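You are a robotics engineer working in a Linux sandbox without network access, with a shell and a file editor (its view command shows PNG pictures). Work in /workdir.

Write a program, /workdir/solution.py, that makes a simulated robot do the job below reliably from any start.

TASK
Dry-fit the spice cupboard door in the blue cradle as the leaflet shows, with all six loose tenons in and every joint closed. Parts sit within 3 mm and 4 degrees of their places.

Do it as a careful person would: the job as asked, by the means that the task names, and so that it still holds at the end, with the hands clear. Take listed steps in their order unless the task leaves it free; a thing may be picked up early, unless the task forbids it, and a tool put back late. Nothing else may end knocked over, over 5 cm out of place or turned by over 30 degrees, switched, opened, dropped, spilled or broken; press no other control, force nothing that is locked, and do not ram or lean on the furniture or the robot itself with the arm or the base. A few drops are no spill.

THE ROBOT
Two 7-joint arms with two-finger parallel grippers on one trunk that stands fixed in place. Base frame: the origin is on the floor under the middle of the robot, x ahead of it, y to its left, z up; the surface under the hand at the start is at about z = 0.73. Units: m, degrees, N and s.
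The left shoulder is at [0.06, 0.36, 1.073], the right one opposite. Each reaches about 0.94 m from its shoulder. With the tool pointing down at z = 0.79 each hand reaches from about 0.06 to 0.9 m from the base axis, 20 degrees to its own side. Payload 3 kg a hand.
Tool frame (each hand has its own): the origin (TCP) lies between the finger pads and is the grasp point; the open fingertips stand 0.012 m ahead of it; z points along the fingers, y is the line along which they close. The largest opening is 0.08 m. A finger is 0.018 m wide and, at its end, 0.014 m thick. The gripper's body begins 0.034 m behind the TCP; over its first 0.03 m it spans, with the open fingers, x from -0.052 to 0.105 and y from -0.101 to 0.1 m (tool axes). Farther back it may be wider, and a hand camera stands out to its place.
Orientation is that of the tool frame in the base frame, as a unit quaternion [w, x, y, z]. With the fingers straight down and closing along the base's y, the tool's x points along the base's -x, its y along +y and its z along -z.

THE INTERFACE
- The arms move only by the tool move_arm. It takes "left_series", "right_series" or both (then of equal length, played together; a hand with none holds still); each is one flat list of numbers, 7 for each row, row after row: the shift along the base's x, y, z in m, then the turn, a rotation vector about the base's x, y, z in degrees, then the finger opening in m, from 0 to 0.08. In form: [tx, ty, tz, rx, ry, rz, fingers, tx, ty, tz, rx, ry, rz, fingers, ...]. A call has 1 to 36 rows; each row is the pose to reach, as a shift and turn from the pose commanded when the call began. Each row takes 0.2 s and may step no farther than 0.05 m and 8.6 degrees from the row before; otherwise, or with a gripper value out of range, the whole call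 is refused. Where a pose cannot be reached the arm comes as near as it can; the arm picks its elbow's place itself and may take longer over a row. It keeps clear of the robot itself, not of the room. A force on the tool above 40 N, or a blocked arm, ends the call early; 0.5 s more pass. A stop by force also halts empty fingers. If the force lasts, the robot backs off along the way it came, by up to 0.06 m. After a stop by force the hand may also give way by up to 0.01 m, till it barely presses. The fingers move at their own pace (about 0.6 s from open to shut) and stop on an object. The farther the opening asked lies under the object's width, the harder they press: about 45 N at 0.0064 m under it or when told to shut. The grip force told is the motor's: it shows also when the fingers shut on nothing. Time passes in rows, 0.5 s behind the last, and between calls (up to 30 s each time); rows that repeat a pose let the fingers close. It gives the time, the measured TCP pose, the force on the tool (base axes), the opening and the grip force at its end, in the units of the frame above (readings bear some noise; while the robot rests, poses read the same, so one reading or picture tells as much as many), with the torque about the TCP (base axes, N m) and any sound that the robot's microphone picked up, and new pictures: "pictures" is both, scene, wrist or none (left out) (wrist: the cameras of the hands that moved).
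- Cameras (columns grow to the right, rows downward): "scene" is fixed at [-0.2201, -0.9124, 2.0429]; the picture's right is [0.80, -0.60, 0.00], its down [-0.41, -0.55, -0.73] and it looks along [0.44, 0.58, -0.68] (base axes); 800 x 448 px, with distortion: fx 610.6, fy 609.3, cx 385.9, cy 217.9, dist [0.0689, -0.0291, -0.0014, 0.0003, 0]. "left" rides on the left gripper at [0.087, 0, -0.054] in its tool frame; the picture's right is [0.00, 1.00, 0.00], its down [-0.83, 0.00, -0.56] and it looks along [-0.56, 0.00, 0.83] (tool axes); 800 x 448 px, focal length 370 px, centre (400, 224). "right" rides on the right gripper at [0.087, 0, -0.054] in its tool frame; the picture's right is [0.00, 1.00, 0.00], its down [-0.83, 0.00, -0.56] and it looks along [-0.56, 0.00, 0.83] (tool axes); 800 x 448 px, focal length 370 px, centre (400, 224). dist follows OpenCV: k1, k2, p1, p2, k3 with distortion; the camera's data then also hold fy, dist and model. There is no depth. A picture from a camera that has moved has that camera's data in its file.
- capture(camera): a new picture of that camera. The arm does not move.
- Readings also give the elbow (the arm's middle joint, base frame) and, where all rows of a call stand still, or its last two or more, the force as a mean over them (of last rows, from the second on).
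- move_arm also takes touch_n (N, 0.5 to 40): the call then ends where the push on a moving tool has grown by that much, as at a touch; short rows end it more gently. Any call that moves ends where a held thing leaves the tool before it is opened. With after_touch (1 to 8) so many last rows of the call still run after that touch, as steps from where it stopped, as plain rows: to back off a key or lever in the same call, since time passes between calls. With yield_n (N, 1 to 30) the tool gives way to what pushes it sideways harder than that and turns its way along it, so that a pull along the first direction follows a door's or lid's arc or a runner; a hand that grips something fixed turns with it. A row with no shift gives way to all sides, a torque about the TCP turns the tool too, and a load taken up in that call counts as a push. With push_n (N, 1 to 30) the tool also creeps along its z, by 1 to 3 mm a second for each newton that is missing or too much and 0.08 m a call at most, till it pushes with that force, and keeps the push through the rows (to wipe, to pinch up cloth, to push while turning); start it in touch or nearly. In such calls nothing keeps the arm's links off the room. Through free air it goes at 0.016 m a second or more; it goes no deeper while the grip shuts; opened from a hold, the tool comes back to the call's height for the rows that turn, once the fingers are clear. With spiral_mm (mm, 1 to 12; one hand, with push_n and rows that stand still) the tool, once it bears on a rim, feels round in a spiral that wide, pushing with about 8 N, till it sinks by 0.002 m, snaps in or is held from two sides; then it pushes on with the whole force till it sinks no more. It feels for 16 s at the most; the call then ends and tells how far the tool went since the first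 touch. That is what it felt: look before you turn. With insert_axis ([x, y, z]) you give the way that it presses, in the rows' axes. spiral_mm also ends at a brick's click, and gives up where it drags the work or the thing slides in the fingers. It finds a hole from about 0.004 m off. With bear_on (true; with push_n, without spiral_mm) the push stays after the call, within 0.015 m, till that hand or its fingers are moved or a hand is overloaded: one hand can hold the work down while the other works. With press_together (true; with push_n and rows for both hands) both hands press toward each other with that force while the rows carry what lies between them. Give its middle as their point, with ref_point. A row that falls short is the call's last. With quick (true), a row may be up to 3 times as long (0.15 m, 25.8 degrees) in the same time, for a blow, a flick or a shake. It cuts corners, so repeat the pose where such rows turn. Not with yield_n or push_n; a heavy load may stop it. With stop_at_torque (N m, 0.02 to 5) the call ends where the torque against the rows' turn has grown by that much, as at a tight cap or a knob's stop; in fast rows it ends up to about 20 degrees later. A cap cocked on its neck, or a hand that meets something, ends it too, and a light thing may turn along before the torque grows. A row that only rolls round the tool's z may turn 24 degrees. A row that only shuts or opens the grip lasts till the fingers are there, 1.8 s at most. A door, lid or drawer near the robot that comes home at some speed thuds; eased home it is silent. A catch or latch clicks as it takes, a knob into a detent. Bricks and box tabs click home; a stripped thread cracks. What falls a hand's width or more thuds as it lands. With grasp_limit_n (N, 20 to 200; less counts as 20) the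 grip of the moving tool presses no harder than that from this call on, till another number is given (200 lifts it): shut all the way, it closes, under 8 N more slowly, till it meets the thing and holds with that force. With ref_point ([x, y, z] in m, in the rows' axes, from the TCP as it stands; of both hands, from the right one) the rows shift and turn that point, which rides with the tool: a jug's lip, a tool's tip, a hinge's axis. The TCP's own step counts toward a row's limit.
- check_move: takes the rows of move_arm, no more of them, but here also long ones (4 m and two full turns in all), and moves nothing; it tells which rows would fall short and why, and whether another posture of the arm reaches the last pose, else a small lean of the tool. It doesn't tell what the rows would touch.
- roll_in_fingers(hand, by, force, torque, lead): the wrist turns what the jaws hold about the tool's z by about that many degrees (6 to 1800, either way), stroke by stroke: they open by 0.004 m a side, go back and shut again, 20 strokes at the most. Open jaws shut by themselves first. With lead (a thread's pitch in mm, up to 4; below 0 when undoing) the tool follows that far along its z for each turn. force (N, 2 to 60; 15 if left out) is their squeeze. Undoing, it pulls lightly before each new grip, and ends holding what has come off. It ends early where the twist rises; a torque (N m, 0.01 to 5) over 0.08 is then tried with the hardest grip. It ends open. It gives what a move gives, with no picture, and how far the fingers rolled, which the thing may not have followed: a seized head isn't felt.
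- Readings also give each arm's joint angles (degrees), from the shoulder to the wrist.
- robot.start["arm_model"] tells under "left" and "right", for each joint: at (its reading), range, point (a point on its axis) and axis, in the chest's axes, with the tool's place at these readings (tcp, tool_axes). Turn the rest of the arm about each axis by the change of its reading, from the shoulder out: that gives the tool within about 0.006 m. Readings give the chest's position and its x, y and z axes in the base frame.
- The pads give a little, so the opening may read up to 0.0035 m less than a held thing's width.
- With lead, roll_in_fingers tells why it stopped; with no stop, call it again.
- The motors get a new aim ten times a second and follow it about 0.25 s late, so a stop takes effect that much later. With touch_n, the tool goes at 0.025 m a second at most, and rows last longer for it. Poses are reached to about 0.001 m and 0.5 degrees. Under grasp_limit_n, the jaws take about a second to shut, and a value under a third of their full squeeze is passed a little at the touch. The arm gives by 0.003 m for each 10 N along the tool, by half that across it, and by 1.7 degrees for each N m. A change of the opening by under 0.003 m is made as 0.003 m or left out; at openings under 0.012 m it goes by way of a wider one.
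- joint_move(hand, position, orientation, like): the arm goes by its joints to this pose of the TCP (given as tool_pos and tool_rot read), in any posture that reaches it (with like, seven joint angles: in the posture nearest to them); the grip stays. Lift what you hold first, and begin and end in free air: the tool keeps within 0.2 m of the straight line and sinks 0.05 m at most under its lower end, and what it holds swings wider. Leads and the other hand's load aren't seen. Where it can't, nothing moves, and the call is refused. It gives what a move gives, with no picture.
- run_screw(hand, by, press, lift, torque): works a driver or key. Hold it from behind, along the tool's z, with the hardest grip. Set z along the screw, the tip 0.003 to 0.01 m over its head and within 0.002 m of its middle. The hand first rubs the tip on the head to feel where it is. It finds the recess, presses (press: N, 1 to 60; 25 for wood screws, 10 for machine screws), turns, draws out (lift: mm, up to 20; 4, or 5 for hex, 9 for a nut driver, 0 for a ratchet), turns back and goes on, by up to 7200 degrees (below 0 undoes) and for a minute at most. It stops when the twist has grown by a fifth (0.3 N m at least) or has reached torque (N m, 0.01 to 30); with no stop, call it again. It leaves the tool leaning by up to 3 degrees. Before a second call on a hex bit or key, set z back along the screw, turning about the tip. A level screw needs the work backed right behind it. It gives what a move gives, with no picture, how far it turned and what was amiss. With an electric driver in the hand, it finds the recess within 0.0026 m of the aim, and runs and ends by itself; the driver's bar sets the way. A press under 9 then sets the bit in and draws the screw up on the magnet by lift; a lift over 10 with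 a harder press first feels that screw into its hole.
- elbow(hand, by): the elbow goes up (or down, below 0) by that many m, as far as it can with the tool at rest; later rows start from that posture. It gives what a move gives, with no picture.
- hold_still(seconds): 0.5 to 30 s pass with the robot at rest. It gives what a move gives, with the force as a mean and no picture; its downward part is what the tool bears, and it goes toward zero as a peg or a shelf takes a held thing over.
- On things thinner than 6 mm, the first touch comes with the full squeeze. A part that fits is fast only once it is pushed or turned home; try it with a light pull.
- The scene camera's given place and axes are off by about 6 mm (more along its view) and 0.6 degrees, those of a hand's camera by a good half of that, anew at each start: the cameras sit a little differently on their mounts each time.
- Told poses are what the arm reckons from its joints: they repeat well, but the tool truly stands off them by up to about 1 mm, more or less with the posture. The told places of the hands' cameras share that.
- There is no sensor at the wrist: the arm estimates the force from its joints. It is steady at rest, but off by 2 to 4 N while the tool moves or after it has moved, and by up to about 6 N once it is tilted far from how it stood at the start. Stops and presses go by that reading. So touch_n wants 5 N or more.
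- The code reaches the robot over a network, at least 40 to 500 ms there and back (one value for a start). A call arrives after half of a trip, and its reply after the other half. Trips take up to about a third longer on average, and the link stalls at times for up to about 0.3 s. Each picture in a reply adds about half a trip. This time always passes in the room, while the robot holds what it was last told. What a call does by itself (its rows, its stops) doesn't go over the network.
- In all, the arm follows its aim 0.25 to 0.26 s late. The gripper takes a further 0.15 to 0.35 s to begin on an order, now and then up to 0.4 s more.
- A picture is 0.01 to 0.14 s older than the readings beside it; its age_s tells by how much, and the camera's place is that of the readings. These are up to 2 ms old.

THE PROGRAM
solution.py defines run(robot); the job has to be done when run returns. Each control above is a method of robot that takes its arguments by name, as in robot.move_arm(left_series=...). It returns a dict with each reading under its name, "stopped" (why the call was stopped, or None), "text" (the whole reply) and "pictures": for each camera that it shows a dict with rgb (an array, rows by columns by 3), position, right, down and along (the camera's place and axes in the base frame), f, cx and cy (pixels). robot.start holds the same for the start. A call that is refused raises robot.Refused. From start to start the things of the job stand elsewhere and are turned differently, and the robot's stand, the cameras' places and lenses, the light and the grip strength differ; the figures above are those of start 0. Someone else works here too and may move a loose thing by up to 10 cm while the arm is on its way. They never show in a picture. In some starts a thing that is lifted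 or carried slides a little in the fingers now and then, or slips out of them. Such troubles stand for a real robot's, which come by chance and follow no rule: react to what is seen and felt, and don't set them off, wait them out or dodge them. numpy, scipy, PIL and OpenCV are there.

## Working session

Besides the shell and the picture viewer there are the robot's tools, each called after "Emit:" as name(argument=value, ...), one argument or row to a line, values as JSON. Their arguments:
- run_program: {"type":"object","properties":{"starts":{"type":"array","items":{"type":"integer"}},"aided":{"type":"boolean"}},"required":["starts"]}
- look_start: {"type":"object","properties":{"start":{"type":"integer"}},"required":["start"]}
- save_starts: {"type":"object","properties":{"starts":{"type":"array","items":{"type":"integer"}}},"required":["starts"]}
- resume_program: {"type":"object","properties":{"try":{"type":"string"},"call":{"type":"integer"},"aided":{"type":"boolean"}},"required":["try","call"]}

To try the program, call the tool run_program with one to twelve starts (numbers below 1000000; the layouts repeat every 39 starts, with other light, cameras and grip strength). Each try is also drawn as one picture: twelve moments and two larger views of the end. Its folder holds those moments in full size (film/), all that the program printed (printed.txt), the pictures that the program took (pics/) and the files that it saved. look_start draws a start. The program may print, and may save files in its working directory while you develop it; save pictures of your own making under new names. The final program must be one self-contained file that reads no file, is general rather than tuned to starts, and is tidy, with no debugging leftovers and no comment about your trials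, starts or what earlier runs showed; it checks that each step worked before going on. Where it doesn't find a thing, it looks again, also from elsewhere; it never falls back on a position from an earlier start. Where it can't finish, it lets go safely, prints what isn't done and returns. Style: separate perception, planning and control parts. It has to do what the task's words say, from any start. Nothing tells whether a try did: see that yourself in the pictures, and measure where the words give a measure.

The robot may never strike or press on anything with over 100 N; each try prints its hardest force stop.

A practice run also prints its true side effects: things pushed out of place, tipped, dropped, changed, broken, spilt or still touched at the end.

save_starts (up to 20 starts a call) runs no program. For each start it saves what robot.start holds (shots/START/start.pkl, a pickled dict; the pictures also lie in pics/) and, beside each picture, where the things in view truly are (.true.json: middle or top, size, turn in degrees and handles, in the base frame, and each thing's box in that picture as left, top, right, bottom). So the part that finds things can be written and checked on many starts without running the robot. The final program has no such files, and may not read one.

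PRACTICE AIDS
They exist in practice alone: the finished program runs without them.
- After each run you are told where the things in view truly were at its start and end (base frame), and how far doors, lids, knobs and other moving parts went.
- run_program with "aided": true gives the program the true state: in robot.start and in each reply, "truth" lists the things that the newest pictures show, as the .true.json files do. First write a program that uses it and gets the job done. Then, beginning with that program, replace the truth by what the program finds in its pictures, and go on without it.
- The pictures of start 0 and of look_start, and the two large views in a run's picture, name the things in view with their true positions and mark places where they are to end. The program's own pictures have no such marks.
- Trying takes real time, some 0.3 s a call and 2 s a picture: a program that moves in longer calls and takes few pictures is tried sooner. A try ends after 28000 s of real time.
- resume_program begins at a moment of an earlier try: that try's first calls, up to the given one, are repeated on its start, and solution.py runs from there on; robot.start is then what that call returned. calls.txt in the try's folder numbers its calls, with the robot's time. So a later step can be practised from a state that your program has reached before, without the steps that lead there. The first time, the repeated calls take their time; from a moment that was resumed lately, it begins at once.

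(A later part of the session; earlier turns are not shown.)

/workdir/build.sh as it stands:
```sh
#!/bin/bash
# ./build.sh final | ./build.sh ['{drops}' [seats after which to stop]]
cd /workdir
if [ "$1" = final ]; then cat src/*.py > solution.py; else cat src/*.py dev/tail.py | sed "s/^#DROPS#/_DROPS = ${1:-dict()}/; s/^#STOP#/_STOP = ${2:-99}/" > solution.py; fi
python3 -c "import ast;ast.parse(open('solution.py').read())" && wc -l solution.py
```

Emit:
run_program(
  starts=[221,222,223,224,225,226,227,228,229,230,231,232],
)

```text
start 221: the program ran to its end; ended at 676 s after 393 calls; force stops 0; side effects: none; picture: runs/023_start221/film.png
truly, at the start (base frame, m): grooved stile middle [0.495, 0.16, 0.765], turned -90.0 degrees; grooved stile middle [0.565, 0.16, 0.765], turned -90.0 degrees; end rail middle [0.577, 0.498, 0.801], turned -45.0 degrees; twin groove rail middle [0.48, 0.445, 0.801], turned -60.0 degrees; end rail middle [0.542, 0.364, 0.801], turned 160.0 degrees; painted door panel middle [0.675, -0.13, 0.812], turned -90.0 degrees; painted door panel middle [0.735, -0.13, 0.812], turned -90.0 degrees; loose tenon middle [0.505, -0.085, 0.763], turned -90.0 degrees; loose tenon middle [0.505, -0.132, 0.763], turned -90.0 degrees; loose tenon middle [0.505, -0.179, 0.763], turned -90.0 degrees; loose tenon middle [0.56, -0.085, 0.763], turned -90.0 degrees; loose tenon middle [0.56, -0.132, 0.763], turned -90.0 degrees; loose tenon middle [0.56, -0.179, 0.763], turned -90.0 degrees; electric cross screwdriver middle [0.879, -0.067, 0.889], turned -90.0 degrees; cross screwdriver middle [0.88, -0.151, 0.831], turned -90.0 degrees; way bar (green end pushed in: it drives in; red: o middle [0.874, -0.067, 0.838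], slid to 0.005 (shut -0.005, open 0.005)
truly, at the end (base frame, m): grooved stile middle [0.685, 0.16, 0.773], turned -90.0 degrees; grooved stile middle [0.685, 0.159, 0.943], turned -90.0 degrees; end rail middle [0.685, 0.3, 0.858], turned -90.0 degrees; twin groove rail middle [0.685, 0.16, 0.858], turned -90.0 degrees; end rail middle [0.685, 0.019, 0.858], turned 90.0 degrees; painted door panel middle [0.685, 0.23, 0.857], turned -90.0 degrees; painted door panel middle [0.685, 0.09, 0.857], turned -90.0 degrees
truly, parts that move: way bar (green end pushed in: it drives in; red: o slides from -5 (shut) to 5 (open) mm: 5 at the start, 5 to 5 on the way, 5 at the end
The door is dry-fitted in the cradle.

start 222: the program ran to its end; ended at 809 s after 486 calls; force stops 0; side effects: none; picture: runs/023_start222/film.png
truly, at the start (base frame, m): grooved stile middle [0.545, -0.04, 0.765], turned -90.0 degrees; grooved stile middle [0.615, -0.04, 0.765], turned -90.0 degrees; end rail middle [0.772, 0.263, 0.801], turned 54.0 degrees; twin groove rail middle [0.728, 0.329, 0.801], turned 58.0 degrees; end rail middle [0.824, 0.21, 0.801], turned -178.0 degrees; painted door panel middle [0.722, -0.33, 0.812], turned -90.0 degrees; painted door panel middle [0.782, -0.33, 0.812], turned -90.0 degrees; loose tenon middle [0.555, -0.285, 0.763], turned -90.0 degrees; loose tenon middle [0.555, -0.332, 0.763], turned -90.0 degrees; loose tenon middle [0.555, -0.379, 0.763], turned -90.0 degrees; loose tenon middle [0.61, -0.285, 0.763], turned -90.0 degrees; loose tenon middle [0.61, -0.332, 0.763], turned -90.0 degrees; loose tenon middle [0.61, -0.379, 0.763], turned -90.0 degrees; door kit board middle [0.675, -0.04,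 0.75], turned -90.0 degrees
truly, at the end (base frame, m): grooved stile middle [0.735, -0.039, 0.773], turned -90.0 degrees; grooved stile middle [0.734, -0.04, 0.943], turned -90.0 degrees; end rail middle [0.735, -0.18, 0.858], turned 90.0 degrees; twin groove rail middle [0.735, -0.039, 0.858], turned 89.0 degrees; end rail middle [0.734, 0.102, 0.858], turned -89.0 degrees; painted door panel middle [0.735, 0.031, 0.857], turned -90.0 degrees; painted door panel middle [0.735, -0.11, 0.857], turned -90.0 degrees
truly, parts that move: way bar (green end pushed in: it drives in; red: o slides from -5 (shut) to 5 (open) mm: 5 at the start, 5 to 5 on the way, 5 at the end
Trying anew: the left arm was stopped: stopped in row 5 (left hand): the held thing left the tool; the commanded pose is now the measured one.
The door is dry-fitted in the cradle.

start 223: the program ran to its end; ended at 798 s after 415 calls; force stops 0; side effects: none; picture: runs/023_start223/film.png
truly, at the start (base frame, m): grooved stile middle [0.322, 0.1, 0.752], turned 90.0 degrees; grooved stile middle [0.465, 0.11, 0.765], turned -90.0 degrees; end rail middle [0.628, 0.425, 0.801], turned 25.0 degrees; twin groove rail middle [0.683, 0.296, 0.801], turned -175.0 degrees; end rail middle [0.391, 0.413, 0.801], turned 97.0 degrees; painted door panel middle [0.572, -0.18, 0.812], turned -90.0 degrees; painted door panel middle [0.632, -0.18, 0.812], turned -90.0 degrees; loose tenon middle [0.405, -0.135, 0.763], turned -90.0 degrees; loose tenon middle [0.405, -0.182, 0.763], turned -90.0 degrees; loose tenon middle [0.405, -0.229, 0.763], turned -90.0 degrees; loose tenon middle [0.46, -0.135, 0.763], turned -90.0 degrees; loose tenon middle [0.46, -0.182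, 0.763], turned -90.0 degrees; loose tenon middle [0.46, -0.229, 0.763], turned -90.0 degrees; door cradle middle [0.585, 0.11, 0.757], turned -90.0 degrees; door leaflet middle [0.83, 0.2, 0.863], turned -90.0 degrees; door kit board middle [0.525, 0.11, 0.75], turned -90.0 degrees
truly, at the end (base frame, m): grooved stile middle [0.585, 0.111, 0.773], turned 90.0 degrees; grooved stile middle [0.585, 0.111, 0.943], turned -90.0 degrees; end rail middle [0.585, 0.252, 0.858], turned -90.0 degrees; twin groove rail middle [0.585, 0.111, 0.858], turned 89.0 degrees; end rail middle [0.585, -0.03, 0.858], turned 90.0 degrees; painted door panel middle [0.585, 0.181, 0.857], turned -90.0 degrees; painted door panel middle [0.585, 0.04, 0.857], turned -90.0 degrees
truly, parts that move: way bar (green end pushed in: it drives in; red: o slides from -5 (shut) to 5 (open) mm: 5 at the start, 5 to 5 on the way, 5 at the end; electric cross screwdriver shaft turns from 0 (shut) to 360 (open) degrees: 0 at the start, 0 to 0 on the way, 0 at the end
Trying anew: the left arm was stopped: stopped in row 4 (left hand): the held thing left the tool; the commanded pose is now the measured one.
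The door is dry-fitted in the cradle.

start 224: the program ran to its end; ended at 800 s after 433 calls; force stops 0; side effects: none; picture: runs/023_start224/film.png
truly, at the start (base frame, m): grooved stile middle [0.545, 0.11, 0.765], turned -90.0 degrees; grooved stile middle [0.615, 0.11, 0.765], turned -90.0 degrees; end rail middle [0.67, 0.447, 0.801], turned -98.0 degrees; twin groove rail middle [0.503, 0.357, 0.801], turned -109.0 degrees; end rail middle [0.843, 0.269, 0.801], turned -19.0 degrees; painted door panel middle [0.722, -0.18, 0.812], turned -90.0 degrees; painted door panel middle [0.782, -0.18, 0.812], turned -90.0 degrees; loose tenon middle [0.555, -0.135, 0.763], turned -90.0 degrees; loose tenon middle [0.555, -0.182, 0.763], turned -90.0 degrees; loose tenon middle [0.555, -0.229, 0.763], turned -90.0 degrees; loose tenon middle [0.61, -0.135, 0.763], turned -90.0 degrees; loose tenon middle [0.61, -0.182, 0.763], turned -90.0 degrees; loose tenon middle [0.61, -0.229, 0.763], turned -90.0 degrees; electric cross screwdriver middle [0.929, -0.117, 0.889], turned -90.0 degrees; cross screwdriver middle [0.93, -0.201, 0.831], turned -90.0 degrees; way bar (green end pushed in: it drives in; red: o middle [0.924, -0.117, 0.838], slid to 0.005 (shut -0.005, open 0.005)
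truly, at the end (base frame, m): grooved stile middle [0.735, 0.111, 0.773], turned -90.0 degrees; grooved stile middle [0.734, 0.11, 0.944], turned -90.0 degrees; end rail middle [0.735, -0.03, 0.858], turned 90.0 degrees; twin groove rail middle [0.735, 0.11, 0.859], turned -91.0 degrees; end rail middle [0.735, 0.251, 0.859], turned -90.0 degrees; painted door panel middle [0.735, 0.181, 0.857], turned -90.0 degrees; painted door panel middle [0.735, 0.04, 0.857], turned -90.0 degrees
truly, parts that move: way bar (green end pushed in: it drives in; red: o slides from -5 (shut) to 5 (open) mm: 5 at the start, 5 to 5 on the way, 5 at the end
The door is dry-fitted in the cradle.

start 225: the program ran to its end; ended at 668 s after 395 calls; force stops 0; side effects: none; picture: runs/023_start225/film.png
truly, at the start (base frame, m): grooved stile middle [0.495, 0.16, 0.765], turned -90.0 degrees; grooved stile middle [0.565, 0.16, 0.765], turned -90.0 degrees; end rail middle [0.496, 0.516, 0.801], turned 111.0 degrees; twin groove rail middle [0.621, 0.518, 0.801], turned -168.0 degrees; end rail middle [0.808, 0.22, 0.801], turned 161.0 degrees; painted door panel middle [0.672, -0.13, 0.812], turned -90.0 degrees; painted door panel middle [0.732, -0.13, 0.812], turned -90.0 degrees; loose tenon middle [0.505, -0.085, 0.763], turned -90.0 degrees; loose tenon middle [0.505, -0.132, 0.763], turned -90.0 degrees; loose tenon middle [0.505, -0.179, 0.763], turned -90.0 degrees; loose tenon middle [0.56, -0.085, 0.763], turned -90.0 degrees; loose tenon middle [0.56, -0.132, 0.763], turned -90.0 degrees; loose tenon middle [0.56, -0.179, 0.763], turned -90.0 degrees; electric cross screwdriver middle [0.879, -0.067, 0.889], turned -90.0 degrees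; cross screwdriver middle [0.88, -0.151, 0.831], turned -90.0 degrees; way bar (green end pushed in: it drives in; red: o middle [0.874, -0.067, 0.838], slid to 0.005 (shut -0.005, open 0.005)
truly, at the end (base frame, m): grooved stile middle [0.685, 0.159, 0.773], turned -90.0 degrees; grooved stile middle [0.685, 0.159, 0.943], turned -90.0 degrees; end rail middle [0.686, 0.3, 0.858], turned -90.0 degrees; twin groove rail middle [0.686, 0.159, 0.858], turned 90.0 degrees; end rail middle [0.685, 0.018, 0.858], turned 90.0 degrees; painted door panel middle [0.686, 0.23, 0.857], turned -90.0 degrees; painted door panel middle [0.685, 0.089, 0.857], turned -90.0 degrees
truly, parts that move: way bar (green end pushed in: it drives in; red: o slides from -5 (shut) to 5 (open) mm: 5 at the start, 5 to 5 on the way, 5 at the end; electric cross screwdriver shaft turns from 0 (shut) to 360 (open) degrees: 0 at the start, 0 to 0 on the way, 0 at the end
The door is dry-fitted in the cradle.

start 226: the program ran to its end; ended at 814 s after 367 calls; force stops 0; side effects: none; picture: runs/023_start226/film.png
truly, at the start (base frame, m): grooved stile middle [0.545, 0.11, 0.765], turned -90.0 degrees; grooved stile middle [0.615, 0.11, 0.765], turned -90.0 degrees; end rail middle [0.775, 0.37, 0.801], turned -15.0 degrees; twin groove rail middle [0.848, 0.245, 0.801], turned -109.0 degrees; end rail middle [0.57, 0.466, 0.801], turned 124.0 degrees; painted door panel middle [0.722, -0.18, 0.812], turned -90.0 degrees; painted door panel middle [0.782, -0.18, 0.812], turned -90.0 degrees; loose tenon middle [0.555, -0.135, 0.763], turned -90.0 degrees; loose tenon middle [0.555, -0.182, 0.763], turned -90.0 degrees; loose tenon middle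 [0.555, -0.229, 0.763], turned -90.0 degrees; loose tenon middle [0.61, -0.135, 0.763], turned -90.0 degrees; loose tenon middle [0.61, -0.182, 0.763], turned -90.0 degrees; loose tenon middle [0.61, -0.229, 0.763], turned -90.0 degrees; door kit board middle [0.675, 0.11, 0.75], turned -90.0 degrees; door cradle middle [0.735, 0.11, 0.757], turned -90.0 degrees; cross screwdriver middle [0.93, -0.201, 0.831], turned -90.0 degrees
truly, at the end (base frame, m): grooved stile middle [0.735, 0.11, 0.773], turned -90.0 degrees; grooved stile middle [0.615, 0.11, 0.765], turned -90.0 degrees; end rail middle [0.735, 0.25, 0.858], turned -91.0 degrees; twin groove rail middle [0.735, 0.11, 0.858], turned -91.0 degrees; end rail middle [0.735, -0.031, 0.858], turned 90.0 degrees; painted door panel middle [0.735, 0.039, 0.857], turned -90.0 degrees; painted door panel middle [0.567, 0.106, 0.773], turned -98.0 degrees; loose tenon middle [0.61, -0.135, 0.763], turned -90.0 degrees; loose tenon middle [0.61, -0.182, 0.763], turned -90.0 degrees; loose tenon middle [0.61, -0.229, 0.763], turned -90.0 degrees
truly, parts that move: way bar (green end pushed in: it drives in; red: o slides from -5 (shut) to 5 (open) mm: 5 at the start, 5 to 5 on the way, 5 at the end; electric cross screwdriver shaft turns from 0 (shut) to 360 (open) degrees: 0 at the start, 0 to 0 on the way, 0 at the end
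Trying anew: the left arm was stopped: stopped in row 5 (left hand): the held thing left the tool; the commanded pose is now the measured one.
Trying anew: no way is seen to get the left panel into place.
Trying anew: the left hand doesn't get to its place.
Trying anew: the left hand doesn't get to its place.
Not done: there is no place to set the panel down; the left panel isn't fitted; the upper left tenon isn't fitted; the upper middle tenon isn't fitted; the upper right tenon isn't fitted; the top stile isn't fitted.

start 227: the program ran to its end; ended at 679 s after 385 calls; force stops 0; side effects: none; picture: runs/023_start227/film.png
truly, at the start (base frame, m): grooved stile middle [0.345, 0.16, 0.765], turned -90.0 degrees; grooved stile middle [0.415, 0.16, 0.765], turned -90.0 degrees; end rail middle [0.566, 0.419, 0.801], turned -62.0 degrees; twin groove rail middle [0.295, 0.235, 0.801], turned 131.0 degrees; end rail middle [0.302, 0.315, 0.801], turned 116.0 degrees; painted door panel middle [0.522, -0.13, 0.812], turned -90.0 degrees; painted door panel middle [0.582, -0.13, 0.812], turned -90.0 degrees; loose tenon middle [0.355, -0.085, 0.763], turned -90.0 degrees; loose tenon middle [0.355, -0.132, 0.763], turned -90.0 degrees; loose tenon middle [0.355, -0.179, 0.763], turned -90.0 degrees; loose tenon middle [0.41, -0.085, 0.763], turned -90.0 degrees; loose tenon middle [0.41, -0.132, 0.763], turned -90.0 degrees; loose tenon middle [0.41, -0.179, 0.763], turned -90.0 degrees; cross screwdriver middle [0.73, -0.151, 0.831], turned -90.0 degrees; electric cross screwdriver middle [0.729, -0.067, 0.889], turned -90.0 degrees; way bar (green end pushed in: it drives in; red: o middle [0.724, -0.067, 0.838], slid to 0.005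 (shut -0.005, open 0.005)
truly, at the end (base frame, m): grooved stile middle [0.535, 0.161, 0.773], turned -90.0 degrees; grooved stile middle [0.535, 0.161, 0.943], turned -90.0 degrees; end rail middle [0.536, 0.302, 0.858], turned -89.0 degrees; twin groove rail middle [0.535, 0.161, 0.858], turned 90.0 degrees; end rail middle [0.535, 0.02, 0.858], turned 90.0 degrees; painted door panel middle [0.535, 0.231, 0.857], turned -90.0 degrees; painted door panel middle [0.535, 0.091, 0.857], turned -90.0 degrees
truly, parts that move: way bar (green end pushed in: it drives in; red: o slides from -5 (shut) to 5 (open) mm: 5 at the start, 5 to 5 on the way, 5 at the end; electric cross screwdriver shaft turns from 0 (shut) to 360 (open) degrees: 0 at the start, 0 to 0 on the way, 0 at the end
The door is dry-fitted in the cradle.

start 228: the program ran to its end; ended at 869 s after 415 calls; force stops 0; side effects: none; picture: runs/023_start228/film.png
truly, at the start (base frame, m): grooved stile middle [0.545, 0.06, 0.765], turned -90.0 degrees; grooved stile middle [0.615, 0.06, 0.765], turned -90.0 degrees; end rail middle [0.816, 0.29, 0.801], turned 101.0 degrees; twin groove rail middle [0.532, 0.296, 0.801], turned -54.0 degrees; end rail middle [0.744, 0.423, 0.801], turned 42.0 degrees; painted door panel middle [0.722, -0.23, 0.812], turned -90.0 degrees; painted door panel middle [0.782, -0.23, 0.812], turned -90.0 degrees; loose tenon middle [0.555, -0.185, 0.763], turned -90.0 degrees; loose tenon middle [0.555, -0.232, 0.763], turned -90.0 degrees; loose tenon middle [0.555, -0.279, 0.763], turned -90.0 degrees; loose tenon middle [0.61, -0.185, 0.763], turned -90.0 degrees; loose tenon middle [0.61, -0.232, 0.763], turned -90.0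 degrees; loose tenon middle [0.61, -0.279, 0.763], turned -90.0 degrees; door kit board middle [0.675, 0.06, 0.75], turned -90.0 degrees; door cradle middle [0.735, 0.06, 0.757], turned -90.0 degrees
truly, at the end (base frame, m): grooved stile middle [0.735, 0.06, 0.773], turned -90.0 degrees; grooved stile middle [0.734, 0.06, 0.943], turned -90.0 degrees; end rail middle [0.735, 0.201, 0.858], turned -90.0 degrees; twin groove rail middle [0.735, 0.06, 0.858], turned -90.0 degrees; end rail middle [0.735, -0.081, 0.858], turned 90.0 degrees; painted door panel middle [0.735, 0.13, 0.857], turned -90.0 degrees; painted door panel middle [0.735, -0.009, 0.857], turned -90.0 degrees
truly, parts that move: way bar (green end pushed in: it drives in; red: o slides from -5 (shut) to 5 (open) mm: 5 at the start, 5 to 5 on the way, 5 at the end; electric cross screwdriver shaft turns from 0 (shut) to 360 (open) degrees: 0 at the start, 0 to 0 on the way, 0 at the end
The door is dry-fitted in the cradle.

start 229: the program ran to its end; ended at 923 s after 502 calls; force stops 0; side effects: none; picture: runs/023_start229/film.png
truly, at the start (base frame, m): grooved stile middle [0.595, -0.04, 0.765], turned -90.0 degrees; grooved stile middle [0.665, -0.04, 0.765], turned -90.0 degrees; end rail middle [0.681, 0.159, 0.801], turned 0.0 degrees; twin groove rail middle [0.609, 0.325, 0.801], turned -49.0 degrees; end rail middle [0.709, 0.293, 0.801], turned 26.0 degrees; painted door panel middle [0.772, -0.33, 0.812], turned -90.0 degrees; painted door panel middle [0.832, -0.33, 0.812], turned -90.0 degrees; loose tenon middle [0.605, -0.285, 0.763], turned -90.0 degrees; loose tenon middle [0.605, -0.332, 0.763], turned -90.0 degrees; loose tenon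 middle [0.605, -0.379, 0.763], turned -90.0 degrees; loose tenon middle [0.66, -0.285, 0.763], turned -90.0 degrees; loose tenon middle [0.66, -0.332, 0.763], turned -90.0 degrees; loose tenon middle [0.66, -0.379, 0.763], turned -90.0 degrees; door kit board middle [0.725, -0.04, 0.75], turned -90.0 degrees; door cradle middle [0.785, -0.04, 0.757], turned -90.0 degrees; electric cross screwdriver middle [0.979, -0.267, 0.889], turned -90.0 degrees
truly, at the end (base frame, m): grooved stile middle [0.785, -0.039, 0.773], turned -90.0 degrees; grooved stile middle [0.784, -0.038, 0.943], turned -90.0 degrees; end rail middle [0.785, -0.18, 0.858], turned 90.0 degrees; twin groove rail middle [0.785, -0.039, 0.858], turned 90.0 degrees; end rail middle [0.785, 0.102, 0.858], turned -90.0 degrees; painted door panel middle [0.785, 0.031, 0.857], turned -90.0 degrees; painted door panel middle [0.785, -0.109, 0.857], turned -90.0 degrees
truly, parts that move: way bar (green end pushed in: it drives in; red: o slides from -5 (shut) to 5 (open) mm: 5 at the start, 5 to 5 on the way, 5 at the end; electric cross screwdriver shaft turns from 0 (shut) to 360 (open) degrees: 0 at the start, 0 to 0 on the way, 0 at the end
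Trying anew: the right arm was stopped: stopped in row 5 (right hand): the held thing left the tool; the commanded pose is now the measured one.
Trying anew: the right arm was stopped: stopped in row 4 (right hand): the held thing left the tool; the commanded pose is now the measured one.
The door is dry-fitted in the cradle.

start 230: the program ran to its end; ended at 759 s after 407 calls; force stops 0; side effects: none; picture: runs/023_start230/film.png
truly, at the start (base frame, m): grooved stile middle [0.495, 0.11, 0.765], turned -90.0 degrees; grooved stile middle [0.565, 0.11, 0.765], turned -90.0 degrees; end rail middle [0.739, 0.332, 0.801], turned -44.0 degrees; twin groove rail middle [0.484, 0.362, 0.801], turned 166.0 degrees; end rail middle [0.651, 0.457, 0.801], turned -74.0 degrees; painted door panel middle [0.672, -0.18, 0.812], turned -90.0 degrees; painted door panel middle [0.732, -0.18, 0.812], turned -90.0 degrees; loose tenon middle [0.505, -0.135, 0.763], turned -90.0 degrees; loose tenon middle [0.505, -0.182, 0.763], turned -90.0 degrees; loose tenon middle [0.505, -0.229, 0.763], turned -90.0 degrees; loose tenon middle [0.56, -0.135, 0.763], turned -90.0 degrees; loose tenon middle [0.56, -0.182, 0.763], turned -90.0 degrees; loose tenon middle [0.56, -0.229, 0.763], turned -90.0 degrees; cross screwdriver middle [0.88, -0.201, 0.831], turned -90.0 degrees; door kit board middle [0.625, 0.11, 0.75], turned -90.0 degrees; electric cross screwdriver middle [0.879, -0.117, 0.889], turned -90.0 degrees
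truly, at the end (base frame, m): grooved stile middle [0.685, 0.11, 0.773], turned -90.0 degrees; grooved stile middle [0.684, 0.11, 0.943], turned -90.0 degrees; end rail middle [0.685, 0.251, 0.858], turned -90.0 degrees; twin groove rail middle [0.685, 0.111, 0.858], turned 90.0 degrees; end rail middle [0.684, -0.031, 0.858], turned 89.0 degrees; painted door panel middle [0.684, 0.181, 0.857], turned -90.0 degrees; painted door panel middle [0.685, 0.041, 0.857], turned -90.0 degrees
truly, parts that move: way bar (green end pushed in: it drives in; red: o slides from -5 (shut) to 5 (open) mm: 5 at the start, 5 to 5 on the way, 5 at the end
The door is dry-fitted in the cradle.

start 231: the program ran to its end; ended at 714 s after 393 calls; force stops 0; side effects: none; picture: runs/023_start231/film.png
truly, at the start (base frame, m): grooved stile middle [0.395, 0.11, 0.765], turned -90.0 degrees; grooved stile middle [0.465, 0.11, 0.765], turned -90.0 degrees; end rail middle [0.616, 0.452, 0.801], turned 46.0 degrees; twin groove rail middle [0.681, 0.208, 0.801], turned 58.0 degrees; end rail middle [0.46, 0.472, 0.801], turned -109.0 degrees; painted door panel middle [0.572, -0.18, 0.812], turned -90.0 degrees; painted door panel middle [0.632, -0.18, 0.812], turned -90.0 degrees; loose tenon middle [0.405, -0.135, 0.763], turned -90.0 degrees; loose tenon middle [0.405, -0.182, 0.763], turned -90.0 degrees; loose tenon middle [0.405, -0.229, 0.763], turned -90.0 degrees; loose tenon middle [0.46, -0.135, 0.763], turned -90.0 degrees; loose tenon middle [0.46, -0.182, 0.763], turned -90.0 degrees; loose tenon middle [0.46, -0.229, 0.763], turned -90.0 degrees; door leaflet middle [0.84, 0.245, 0.863], turned -92.0 degrees; door cradle middle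 [0.585, 0.11, 0.757], turned -90.0 degrees; cross screwdriver middle [0.78, -0.201, 0.831], turned -90.0 degrees
truly, at the end (base frame, m): grooved stile middle [0.585, 0.111, 0.773], turned -90.0 degrees; grooved stile middle [0.585, 0.111, 0.943], turned -90.0 degrees; end rail middle [0.585, 0.252, 0.858], turned -90.0 degrees; twin groove rail middle [0.585, 0.111, 0.858], turned 89.0 degrees; end rail middle [0.585, -0.03, 0.858], turned 90.0 degrees; painted door panel middle [0.585, 0.181, 0.857], turned -90.0 degrees; painted door panel middle [0.585, 0.041, 0.857], turned -90.0 degrees
truly, parts that move: way bar (green end pushed in: it drives in; red: o slides from -5 (shut) to 5 (open) mm: 5 at the start, 5 to 5 on the way, 5 at the end; electric cross screwdriver shaft turns from 0 (shut) to 360 (open) degrees: 0 at the start, 0 to 0 on the way, 0 at the end
The door is dry-fitted in the cradle.

start 232: the program ran to its end; ended at 801 s after 422 calls; force stops 0; side effects: none; picture: runs/023_start232/film.png
truly, at the start (base frame, m): grooved stile middle [0.495, 0.11, 0.765], turned -90.0 degrees; grooved stile middle [0.565, 0.11, 0.765], turned -90.0 degrees; end rail middle [0.471, 0.422, 0.801], turned 116.0 degrees; twin groove rail middle [0.521, 0.315, 0.801], turned 6.0 degrees; end rail middle [0.692, 0.475, 0.801], turned -13.0 degrees; painted door panel middle [0.672, -0.18, 0.812], turned -90.0 degrees; painted door panel middle [0.732, -0.18, 0.812], turned -90.0 degrees; loose tenon middle [0.505, -0.135, 0.763], turned -90.0 degrees; loose tenon middle [0.505, -0.182, 0.763], turned -90.0 degrees; loose tenon middle [0.505, -0.229, 0.763], turned -90.0 degrees; loose tenon middle [0.56, -0.135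, 0.763], turned -90.0 degrees; loose tenon middle [0.56, -0.182, 0.763], turned -90.0 degrees; loose tenon middle [0.56, -0.229, 0.763], turned -90.0 degrees; door kit board middle [0.625, 0.11, 0.75], turned -90.0 degrees; door cradle middle [0.685, 0.11, 0.757], turned -90.0 degrees; electric cross screwdriver middle [0.879, -0.117, 0.889], turned -90.0 degrees
truly, at the end (base frame, m): grooved stile middle [0.684, 0.111, 0.773], turned -90.0 degrees; grooved stile middle [0.684, 0.111, 0.943], turned -90.0 degrees; end rail middle [0.684, -0.03, 0.858], turned 90.0 degrees; twin groove rail middle [0.685, 0.111, 0.858], turned -90.0 degrees; end rail middle [0.685, 0.252, 0.858], turned -90.0 degrees; painted door panel middle [0.684, 0.181, 0.857], turned -90.0 degrees; painted door panel middle [0.684, 0.041, 0.857], turned -90.0 degrees
truly, parts that move: way bar (green end pushed in: it drives in; red: o slides from -5 (shut) to 5 (open) mm: 5 at the start, 5 to 5 on the way, 5 at the end; electric cross screwdriver shaft turns from 0 (shut) to 360 (open) degrees: 0 at the start, 0 to 0 on the way, 0 at the end
Trying anew: the left arm was stopped: stopped in row 5 (left hand): the held thing left the tool; the commanded pose is now the measured one.
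The door is dry-fitted in the cradle.
```

```bash
cd /workdir && cp solution.py dev/solution_023.py && ls runs/023_start226 runs/023_start226/film && tail -5 runs/023_start226/calls.txt | cut -c1-200; grep -n "left the tool" runs/023_start226/calls.txt | cut -c1-200
```

```text
runs/023_start226:
calls.txt
film
film.png
pics
printed.txt
solution.py

runs/023_start226/film:
00_0s.png
01_28s.png
02_68s.png
03_120s.png
04_154s.png
05_197s.png
06_272s.png
07_336s.png
08_417s.png
09_516s.png
10_728s.png
11_814s.png
363 803.0 s move_arm
364 804.0 s move_arm
365 807.1 s move_arm
366 811.2 s move_arm
367 814.2 s joint_move
```

View /workdir/runs/023_start226/film.png

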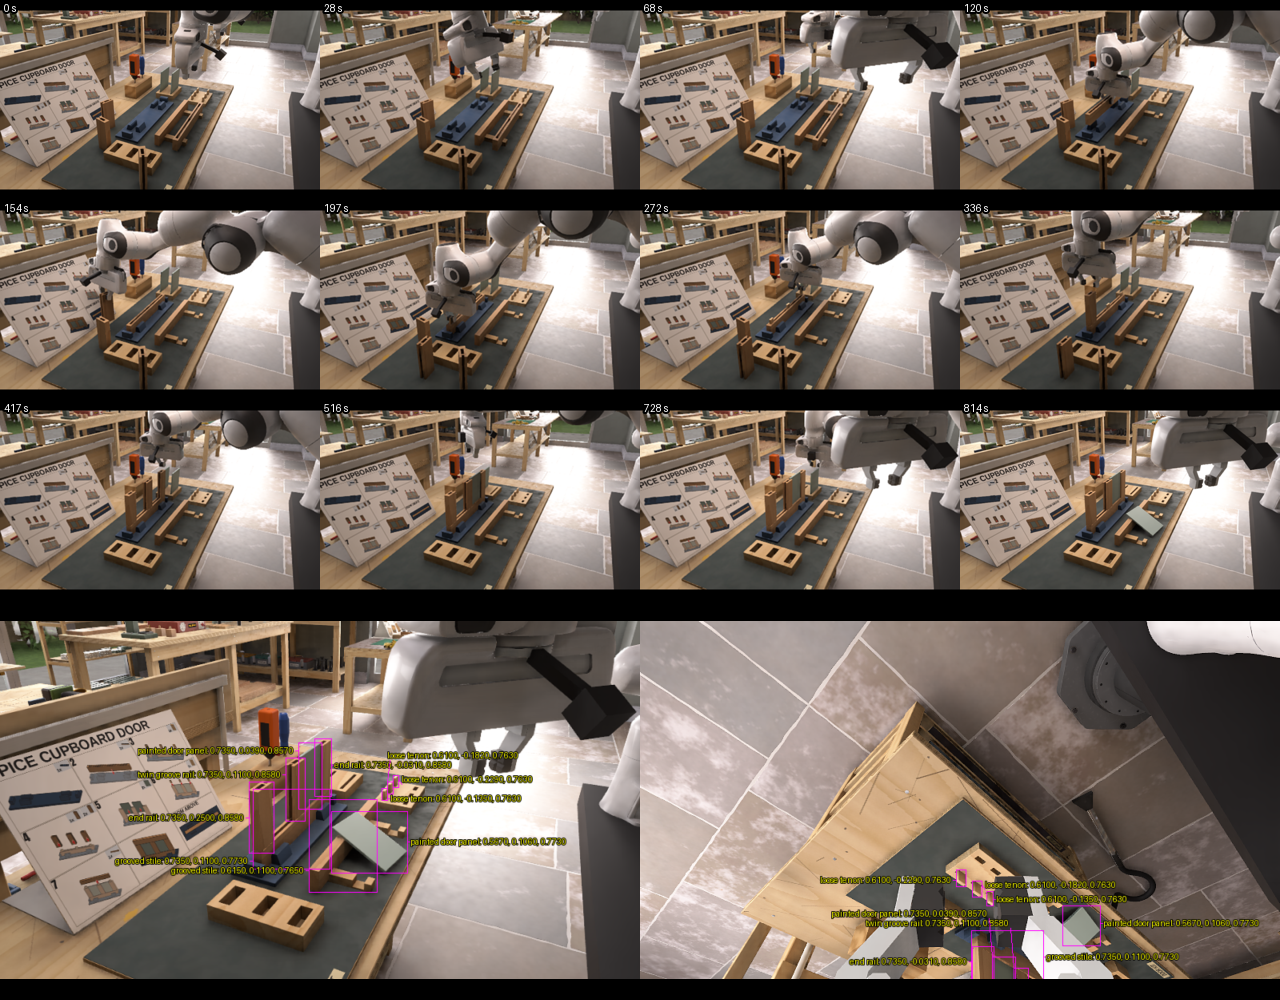

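```bash
cd /workdir && ls runs/023_start226/pics | grep png | tail -42 | tr '\n' ' '; python3 - <<'E'
import cv2,glob,numpy as np
F=sorted([f for f in glob.glob('/workdir/runs/023_start226/pics/*.png')],key=lambda f:int(f.split('/')[-1].split('_')[0]))[-24:]
ims=[cv2.putText(cv2.resize(cv2.imread(f),(400,224)),f.split('/')[-1],(5,15),0,0.5,(0,255,255),1) for f in F]
cv2.imwrite('/workdir/v/m.png',np.vstack([np.hstack(ims[i:i+4]) for i in range(0,24,4)]))
E
./build.sh
```

```text
232_left.png 239_left.png 241_left.png 256_left.png 259_right.png 265_right.png 267_left.png 269_right.png 270_left.png 278_right.png 281_left.png 290_left.png 292_left.png 294_left.png 296_left.png 298_left.png 301_left.png 304_left.png 313_left.png 319_right.png 321_right.png 323_right.png 325_right.png 328_right.png 330_right.png 332_right.png 337_right.png 344_right.png 356_right.png 358_right.png 365_right.png 368_right.png 370_right.png 372_right.png 374_right.png 376_right.png 378_right.png 380_right.png 383_right.png 389_right.png 393_left.png 395_left.png 2702 solution.py
```

View /workdir/v/m.png

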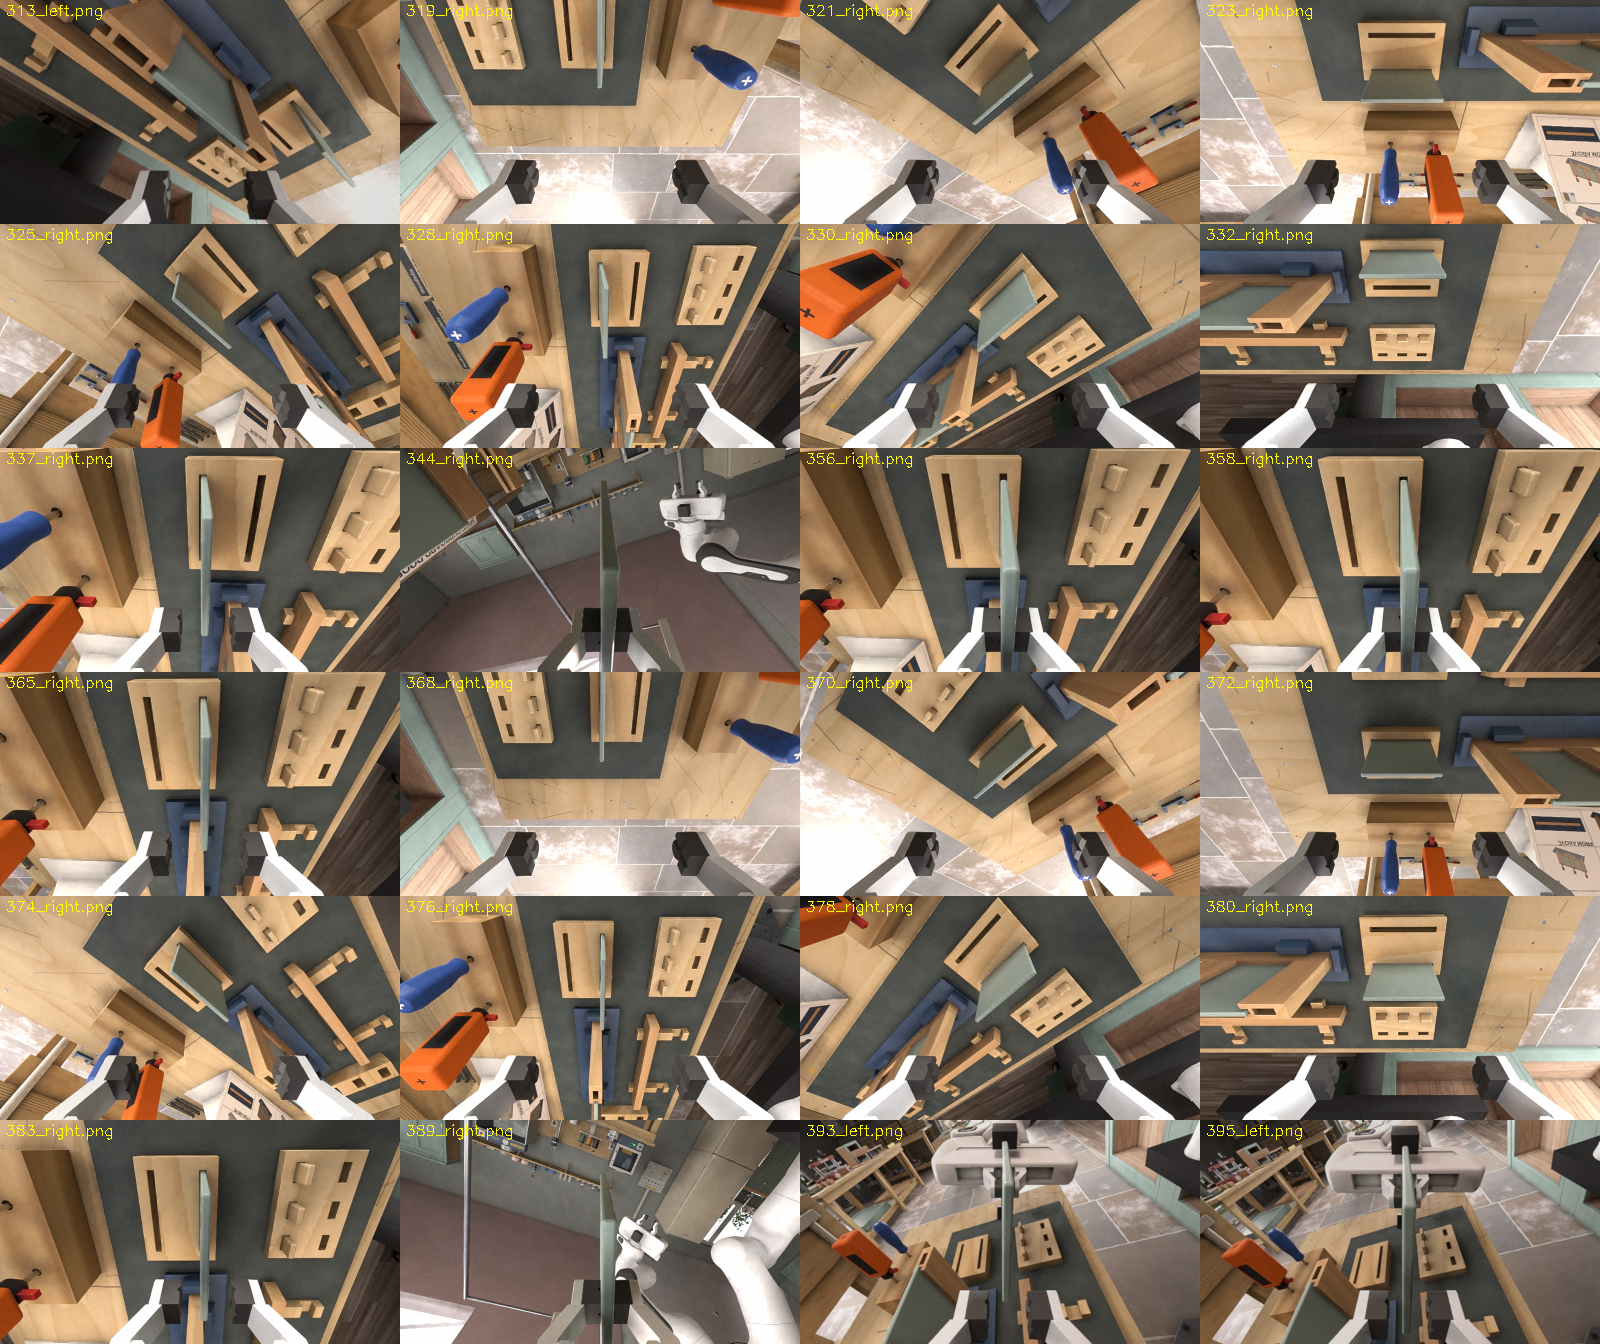

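```bash
cd /workdir && grep -rl "check_move" runs/*/solution.py dev 2>/dev/null | head; grep -rh -m3 "check" runs/00*/printed.txt 2>/dev/null | head -5 | cut -c1-400; grep -c "hand over" runs/*/log.txt | awk -F: '{s+=$2} END{print "handovers",s}'; grep -B3 "get to its place" runs/01[6-9]*/log.txt runs/02*/log.txt | grep -v "look\|low:\|HELD" | cut -c1-220
```

```text
runs/005_start0/solution.py
runs/015_start0/solution.py
dev/exp_hand.py
handovers 18
runs/017_start121/log.txt-288 MISHAP the fingers didn't close on the tenon
runs/017_start121/log.txt-288 NOTE recover tenon  [('l', array([ 77., 511.,  89.]), 0.0)] clock 678.0
runs/017_start121/log.txt-289    grip 12 gap 12.0 force 0.1
runs/017_start121/log.txt:294 MISHAP the left hand doesn't get to its place
runs/017_start121/log.txt:299 MISHAP the left hand doesn't get to its place
runs/017_start121/log.txt-300 search 2 views 2s [('tenon', [-49.0, 541.0, 206.0], -154, 78, '')] missing []
runs/017_start121/log.txt-300 === tenon at [-49.2 540.6 205.7] -> lower left tenon [  0. 141.  56.] by left tool [ 25.6 -28.6  76.4] grasp [ 0.   0.  15.7] open 30/8/8 cost 2.7  clock 692.5 real 765
runs/017_start121/log.txt:305 MISHAP the left hand doesn't get to its place
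runs/017_start121/log.txt-305 NOTE recover tenon  [('l', array([ 32., 490., 230.]), 30.0)] clock 703.8
runs/017_start121/log.txt-306    grip 42 gap 42.0 force 0.0
runs/017_start121/log.txt:308 MISHAP the left hand doesn't get to its place
--
runs/017_start121/log.txt-        tenon 13/0.92 at[ -0.9 140.5 181.2] moved[-0.3  0.2  0.2 -0.8 -0.3 -0.1] err[ 0.1 -0.5  0.2] yaw-0 tilt179
runs/017_start121/log.txt-631 === tenon at [-125.1 -339.5   24.2] -> upper middle tenon [  0.   0. 181.] by left tool [-89.3  -9.8  -0. ] grasp [ 0.   0.  17.1] open 30/8/8 cost 2.3  clock 1332.1 real 1597
runs/017_start121/log.txt:633 MISHAP the left hand doesn't get to its place
--
runs/019_start198/log.txt-337    grip 0 gap 20.0 force 35.8
runs/019_start198/log.txt:342 MISHAP the right hand doesn't get to its place
--
runs/022_start213/log.txt-170    grip 12 gap 11.9 force 0.1
runs/022_start213/log.txt-183 search 6 views 10s [('twin rail', [120.0, 5.0, 10.0], 63, 90, ' err[-0.1  0.   0.3] yaw-0 tilt90')] missing []
runs/022_start213/log.txt-183 === twin rail at [119.9   5.   10.3] -> a free spot [ 80. 300.  10.] by left tool [152.7  20.4  -0. ] grasp [  0.    7.8 -31.2] open 76/54/48 cost 10.1  clock 371.9 real 638
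runs/022_start213/log.txt:188 MISHAP the left hand doesn't get to its place
--
runs/022_start218/log.txt-351    catch end rail 244/0.97 moved [ 0.6  0.2 -0.9 -0.2  0.4 -0.5]  err[-1.7 -0.3 -0.1] yaw+0 tilt135
runs/022_start218/log.txt-353    grip 0 gap 19.9 force 24.4
runs/022_start218/log.txt-354    grip 60 gap 60.0 force 0.0
runs/022_start218/log.txt:359 MISHAP the left hand doesn't get to its place
--
runs/022_start220/log.txt-416    push -3.0 -> -2.5 off [-0.1  1.2] F[-0.6, -0.6, 1.3] at [   0.9 -144.5]
runs/022_start220/log.txt-417    push -3.0 -> -2.6 off [-0.3 -0. ] F[-2.4, -0.6, 2.3] at [   0.9 -144.5]
runs/022_start220/log.txt-418    grip 60 gap 59.7 force 0.1
runs/022_start220/log.txt:420 MISHAP the left hand doesn't get to its place
```

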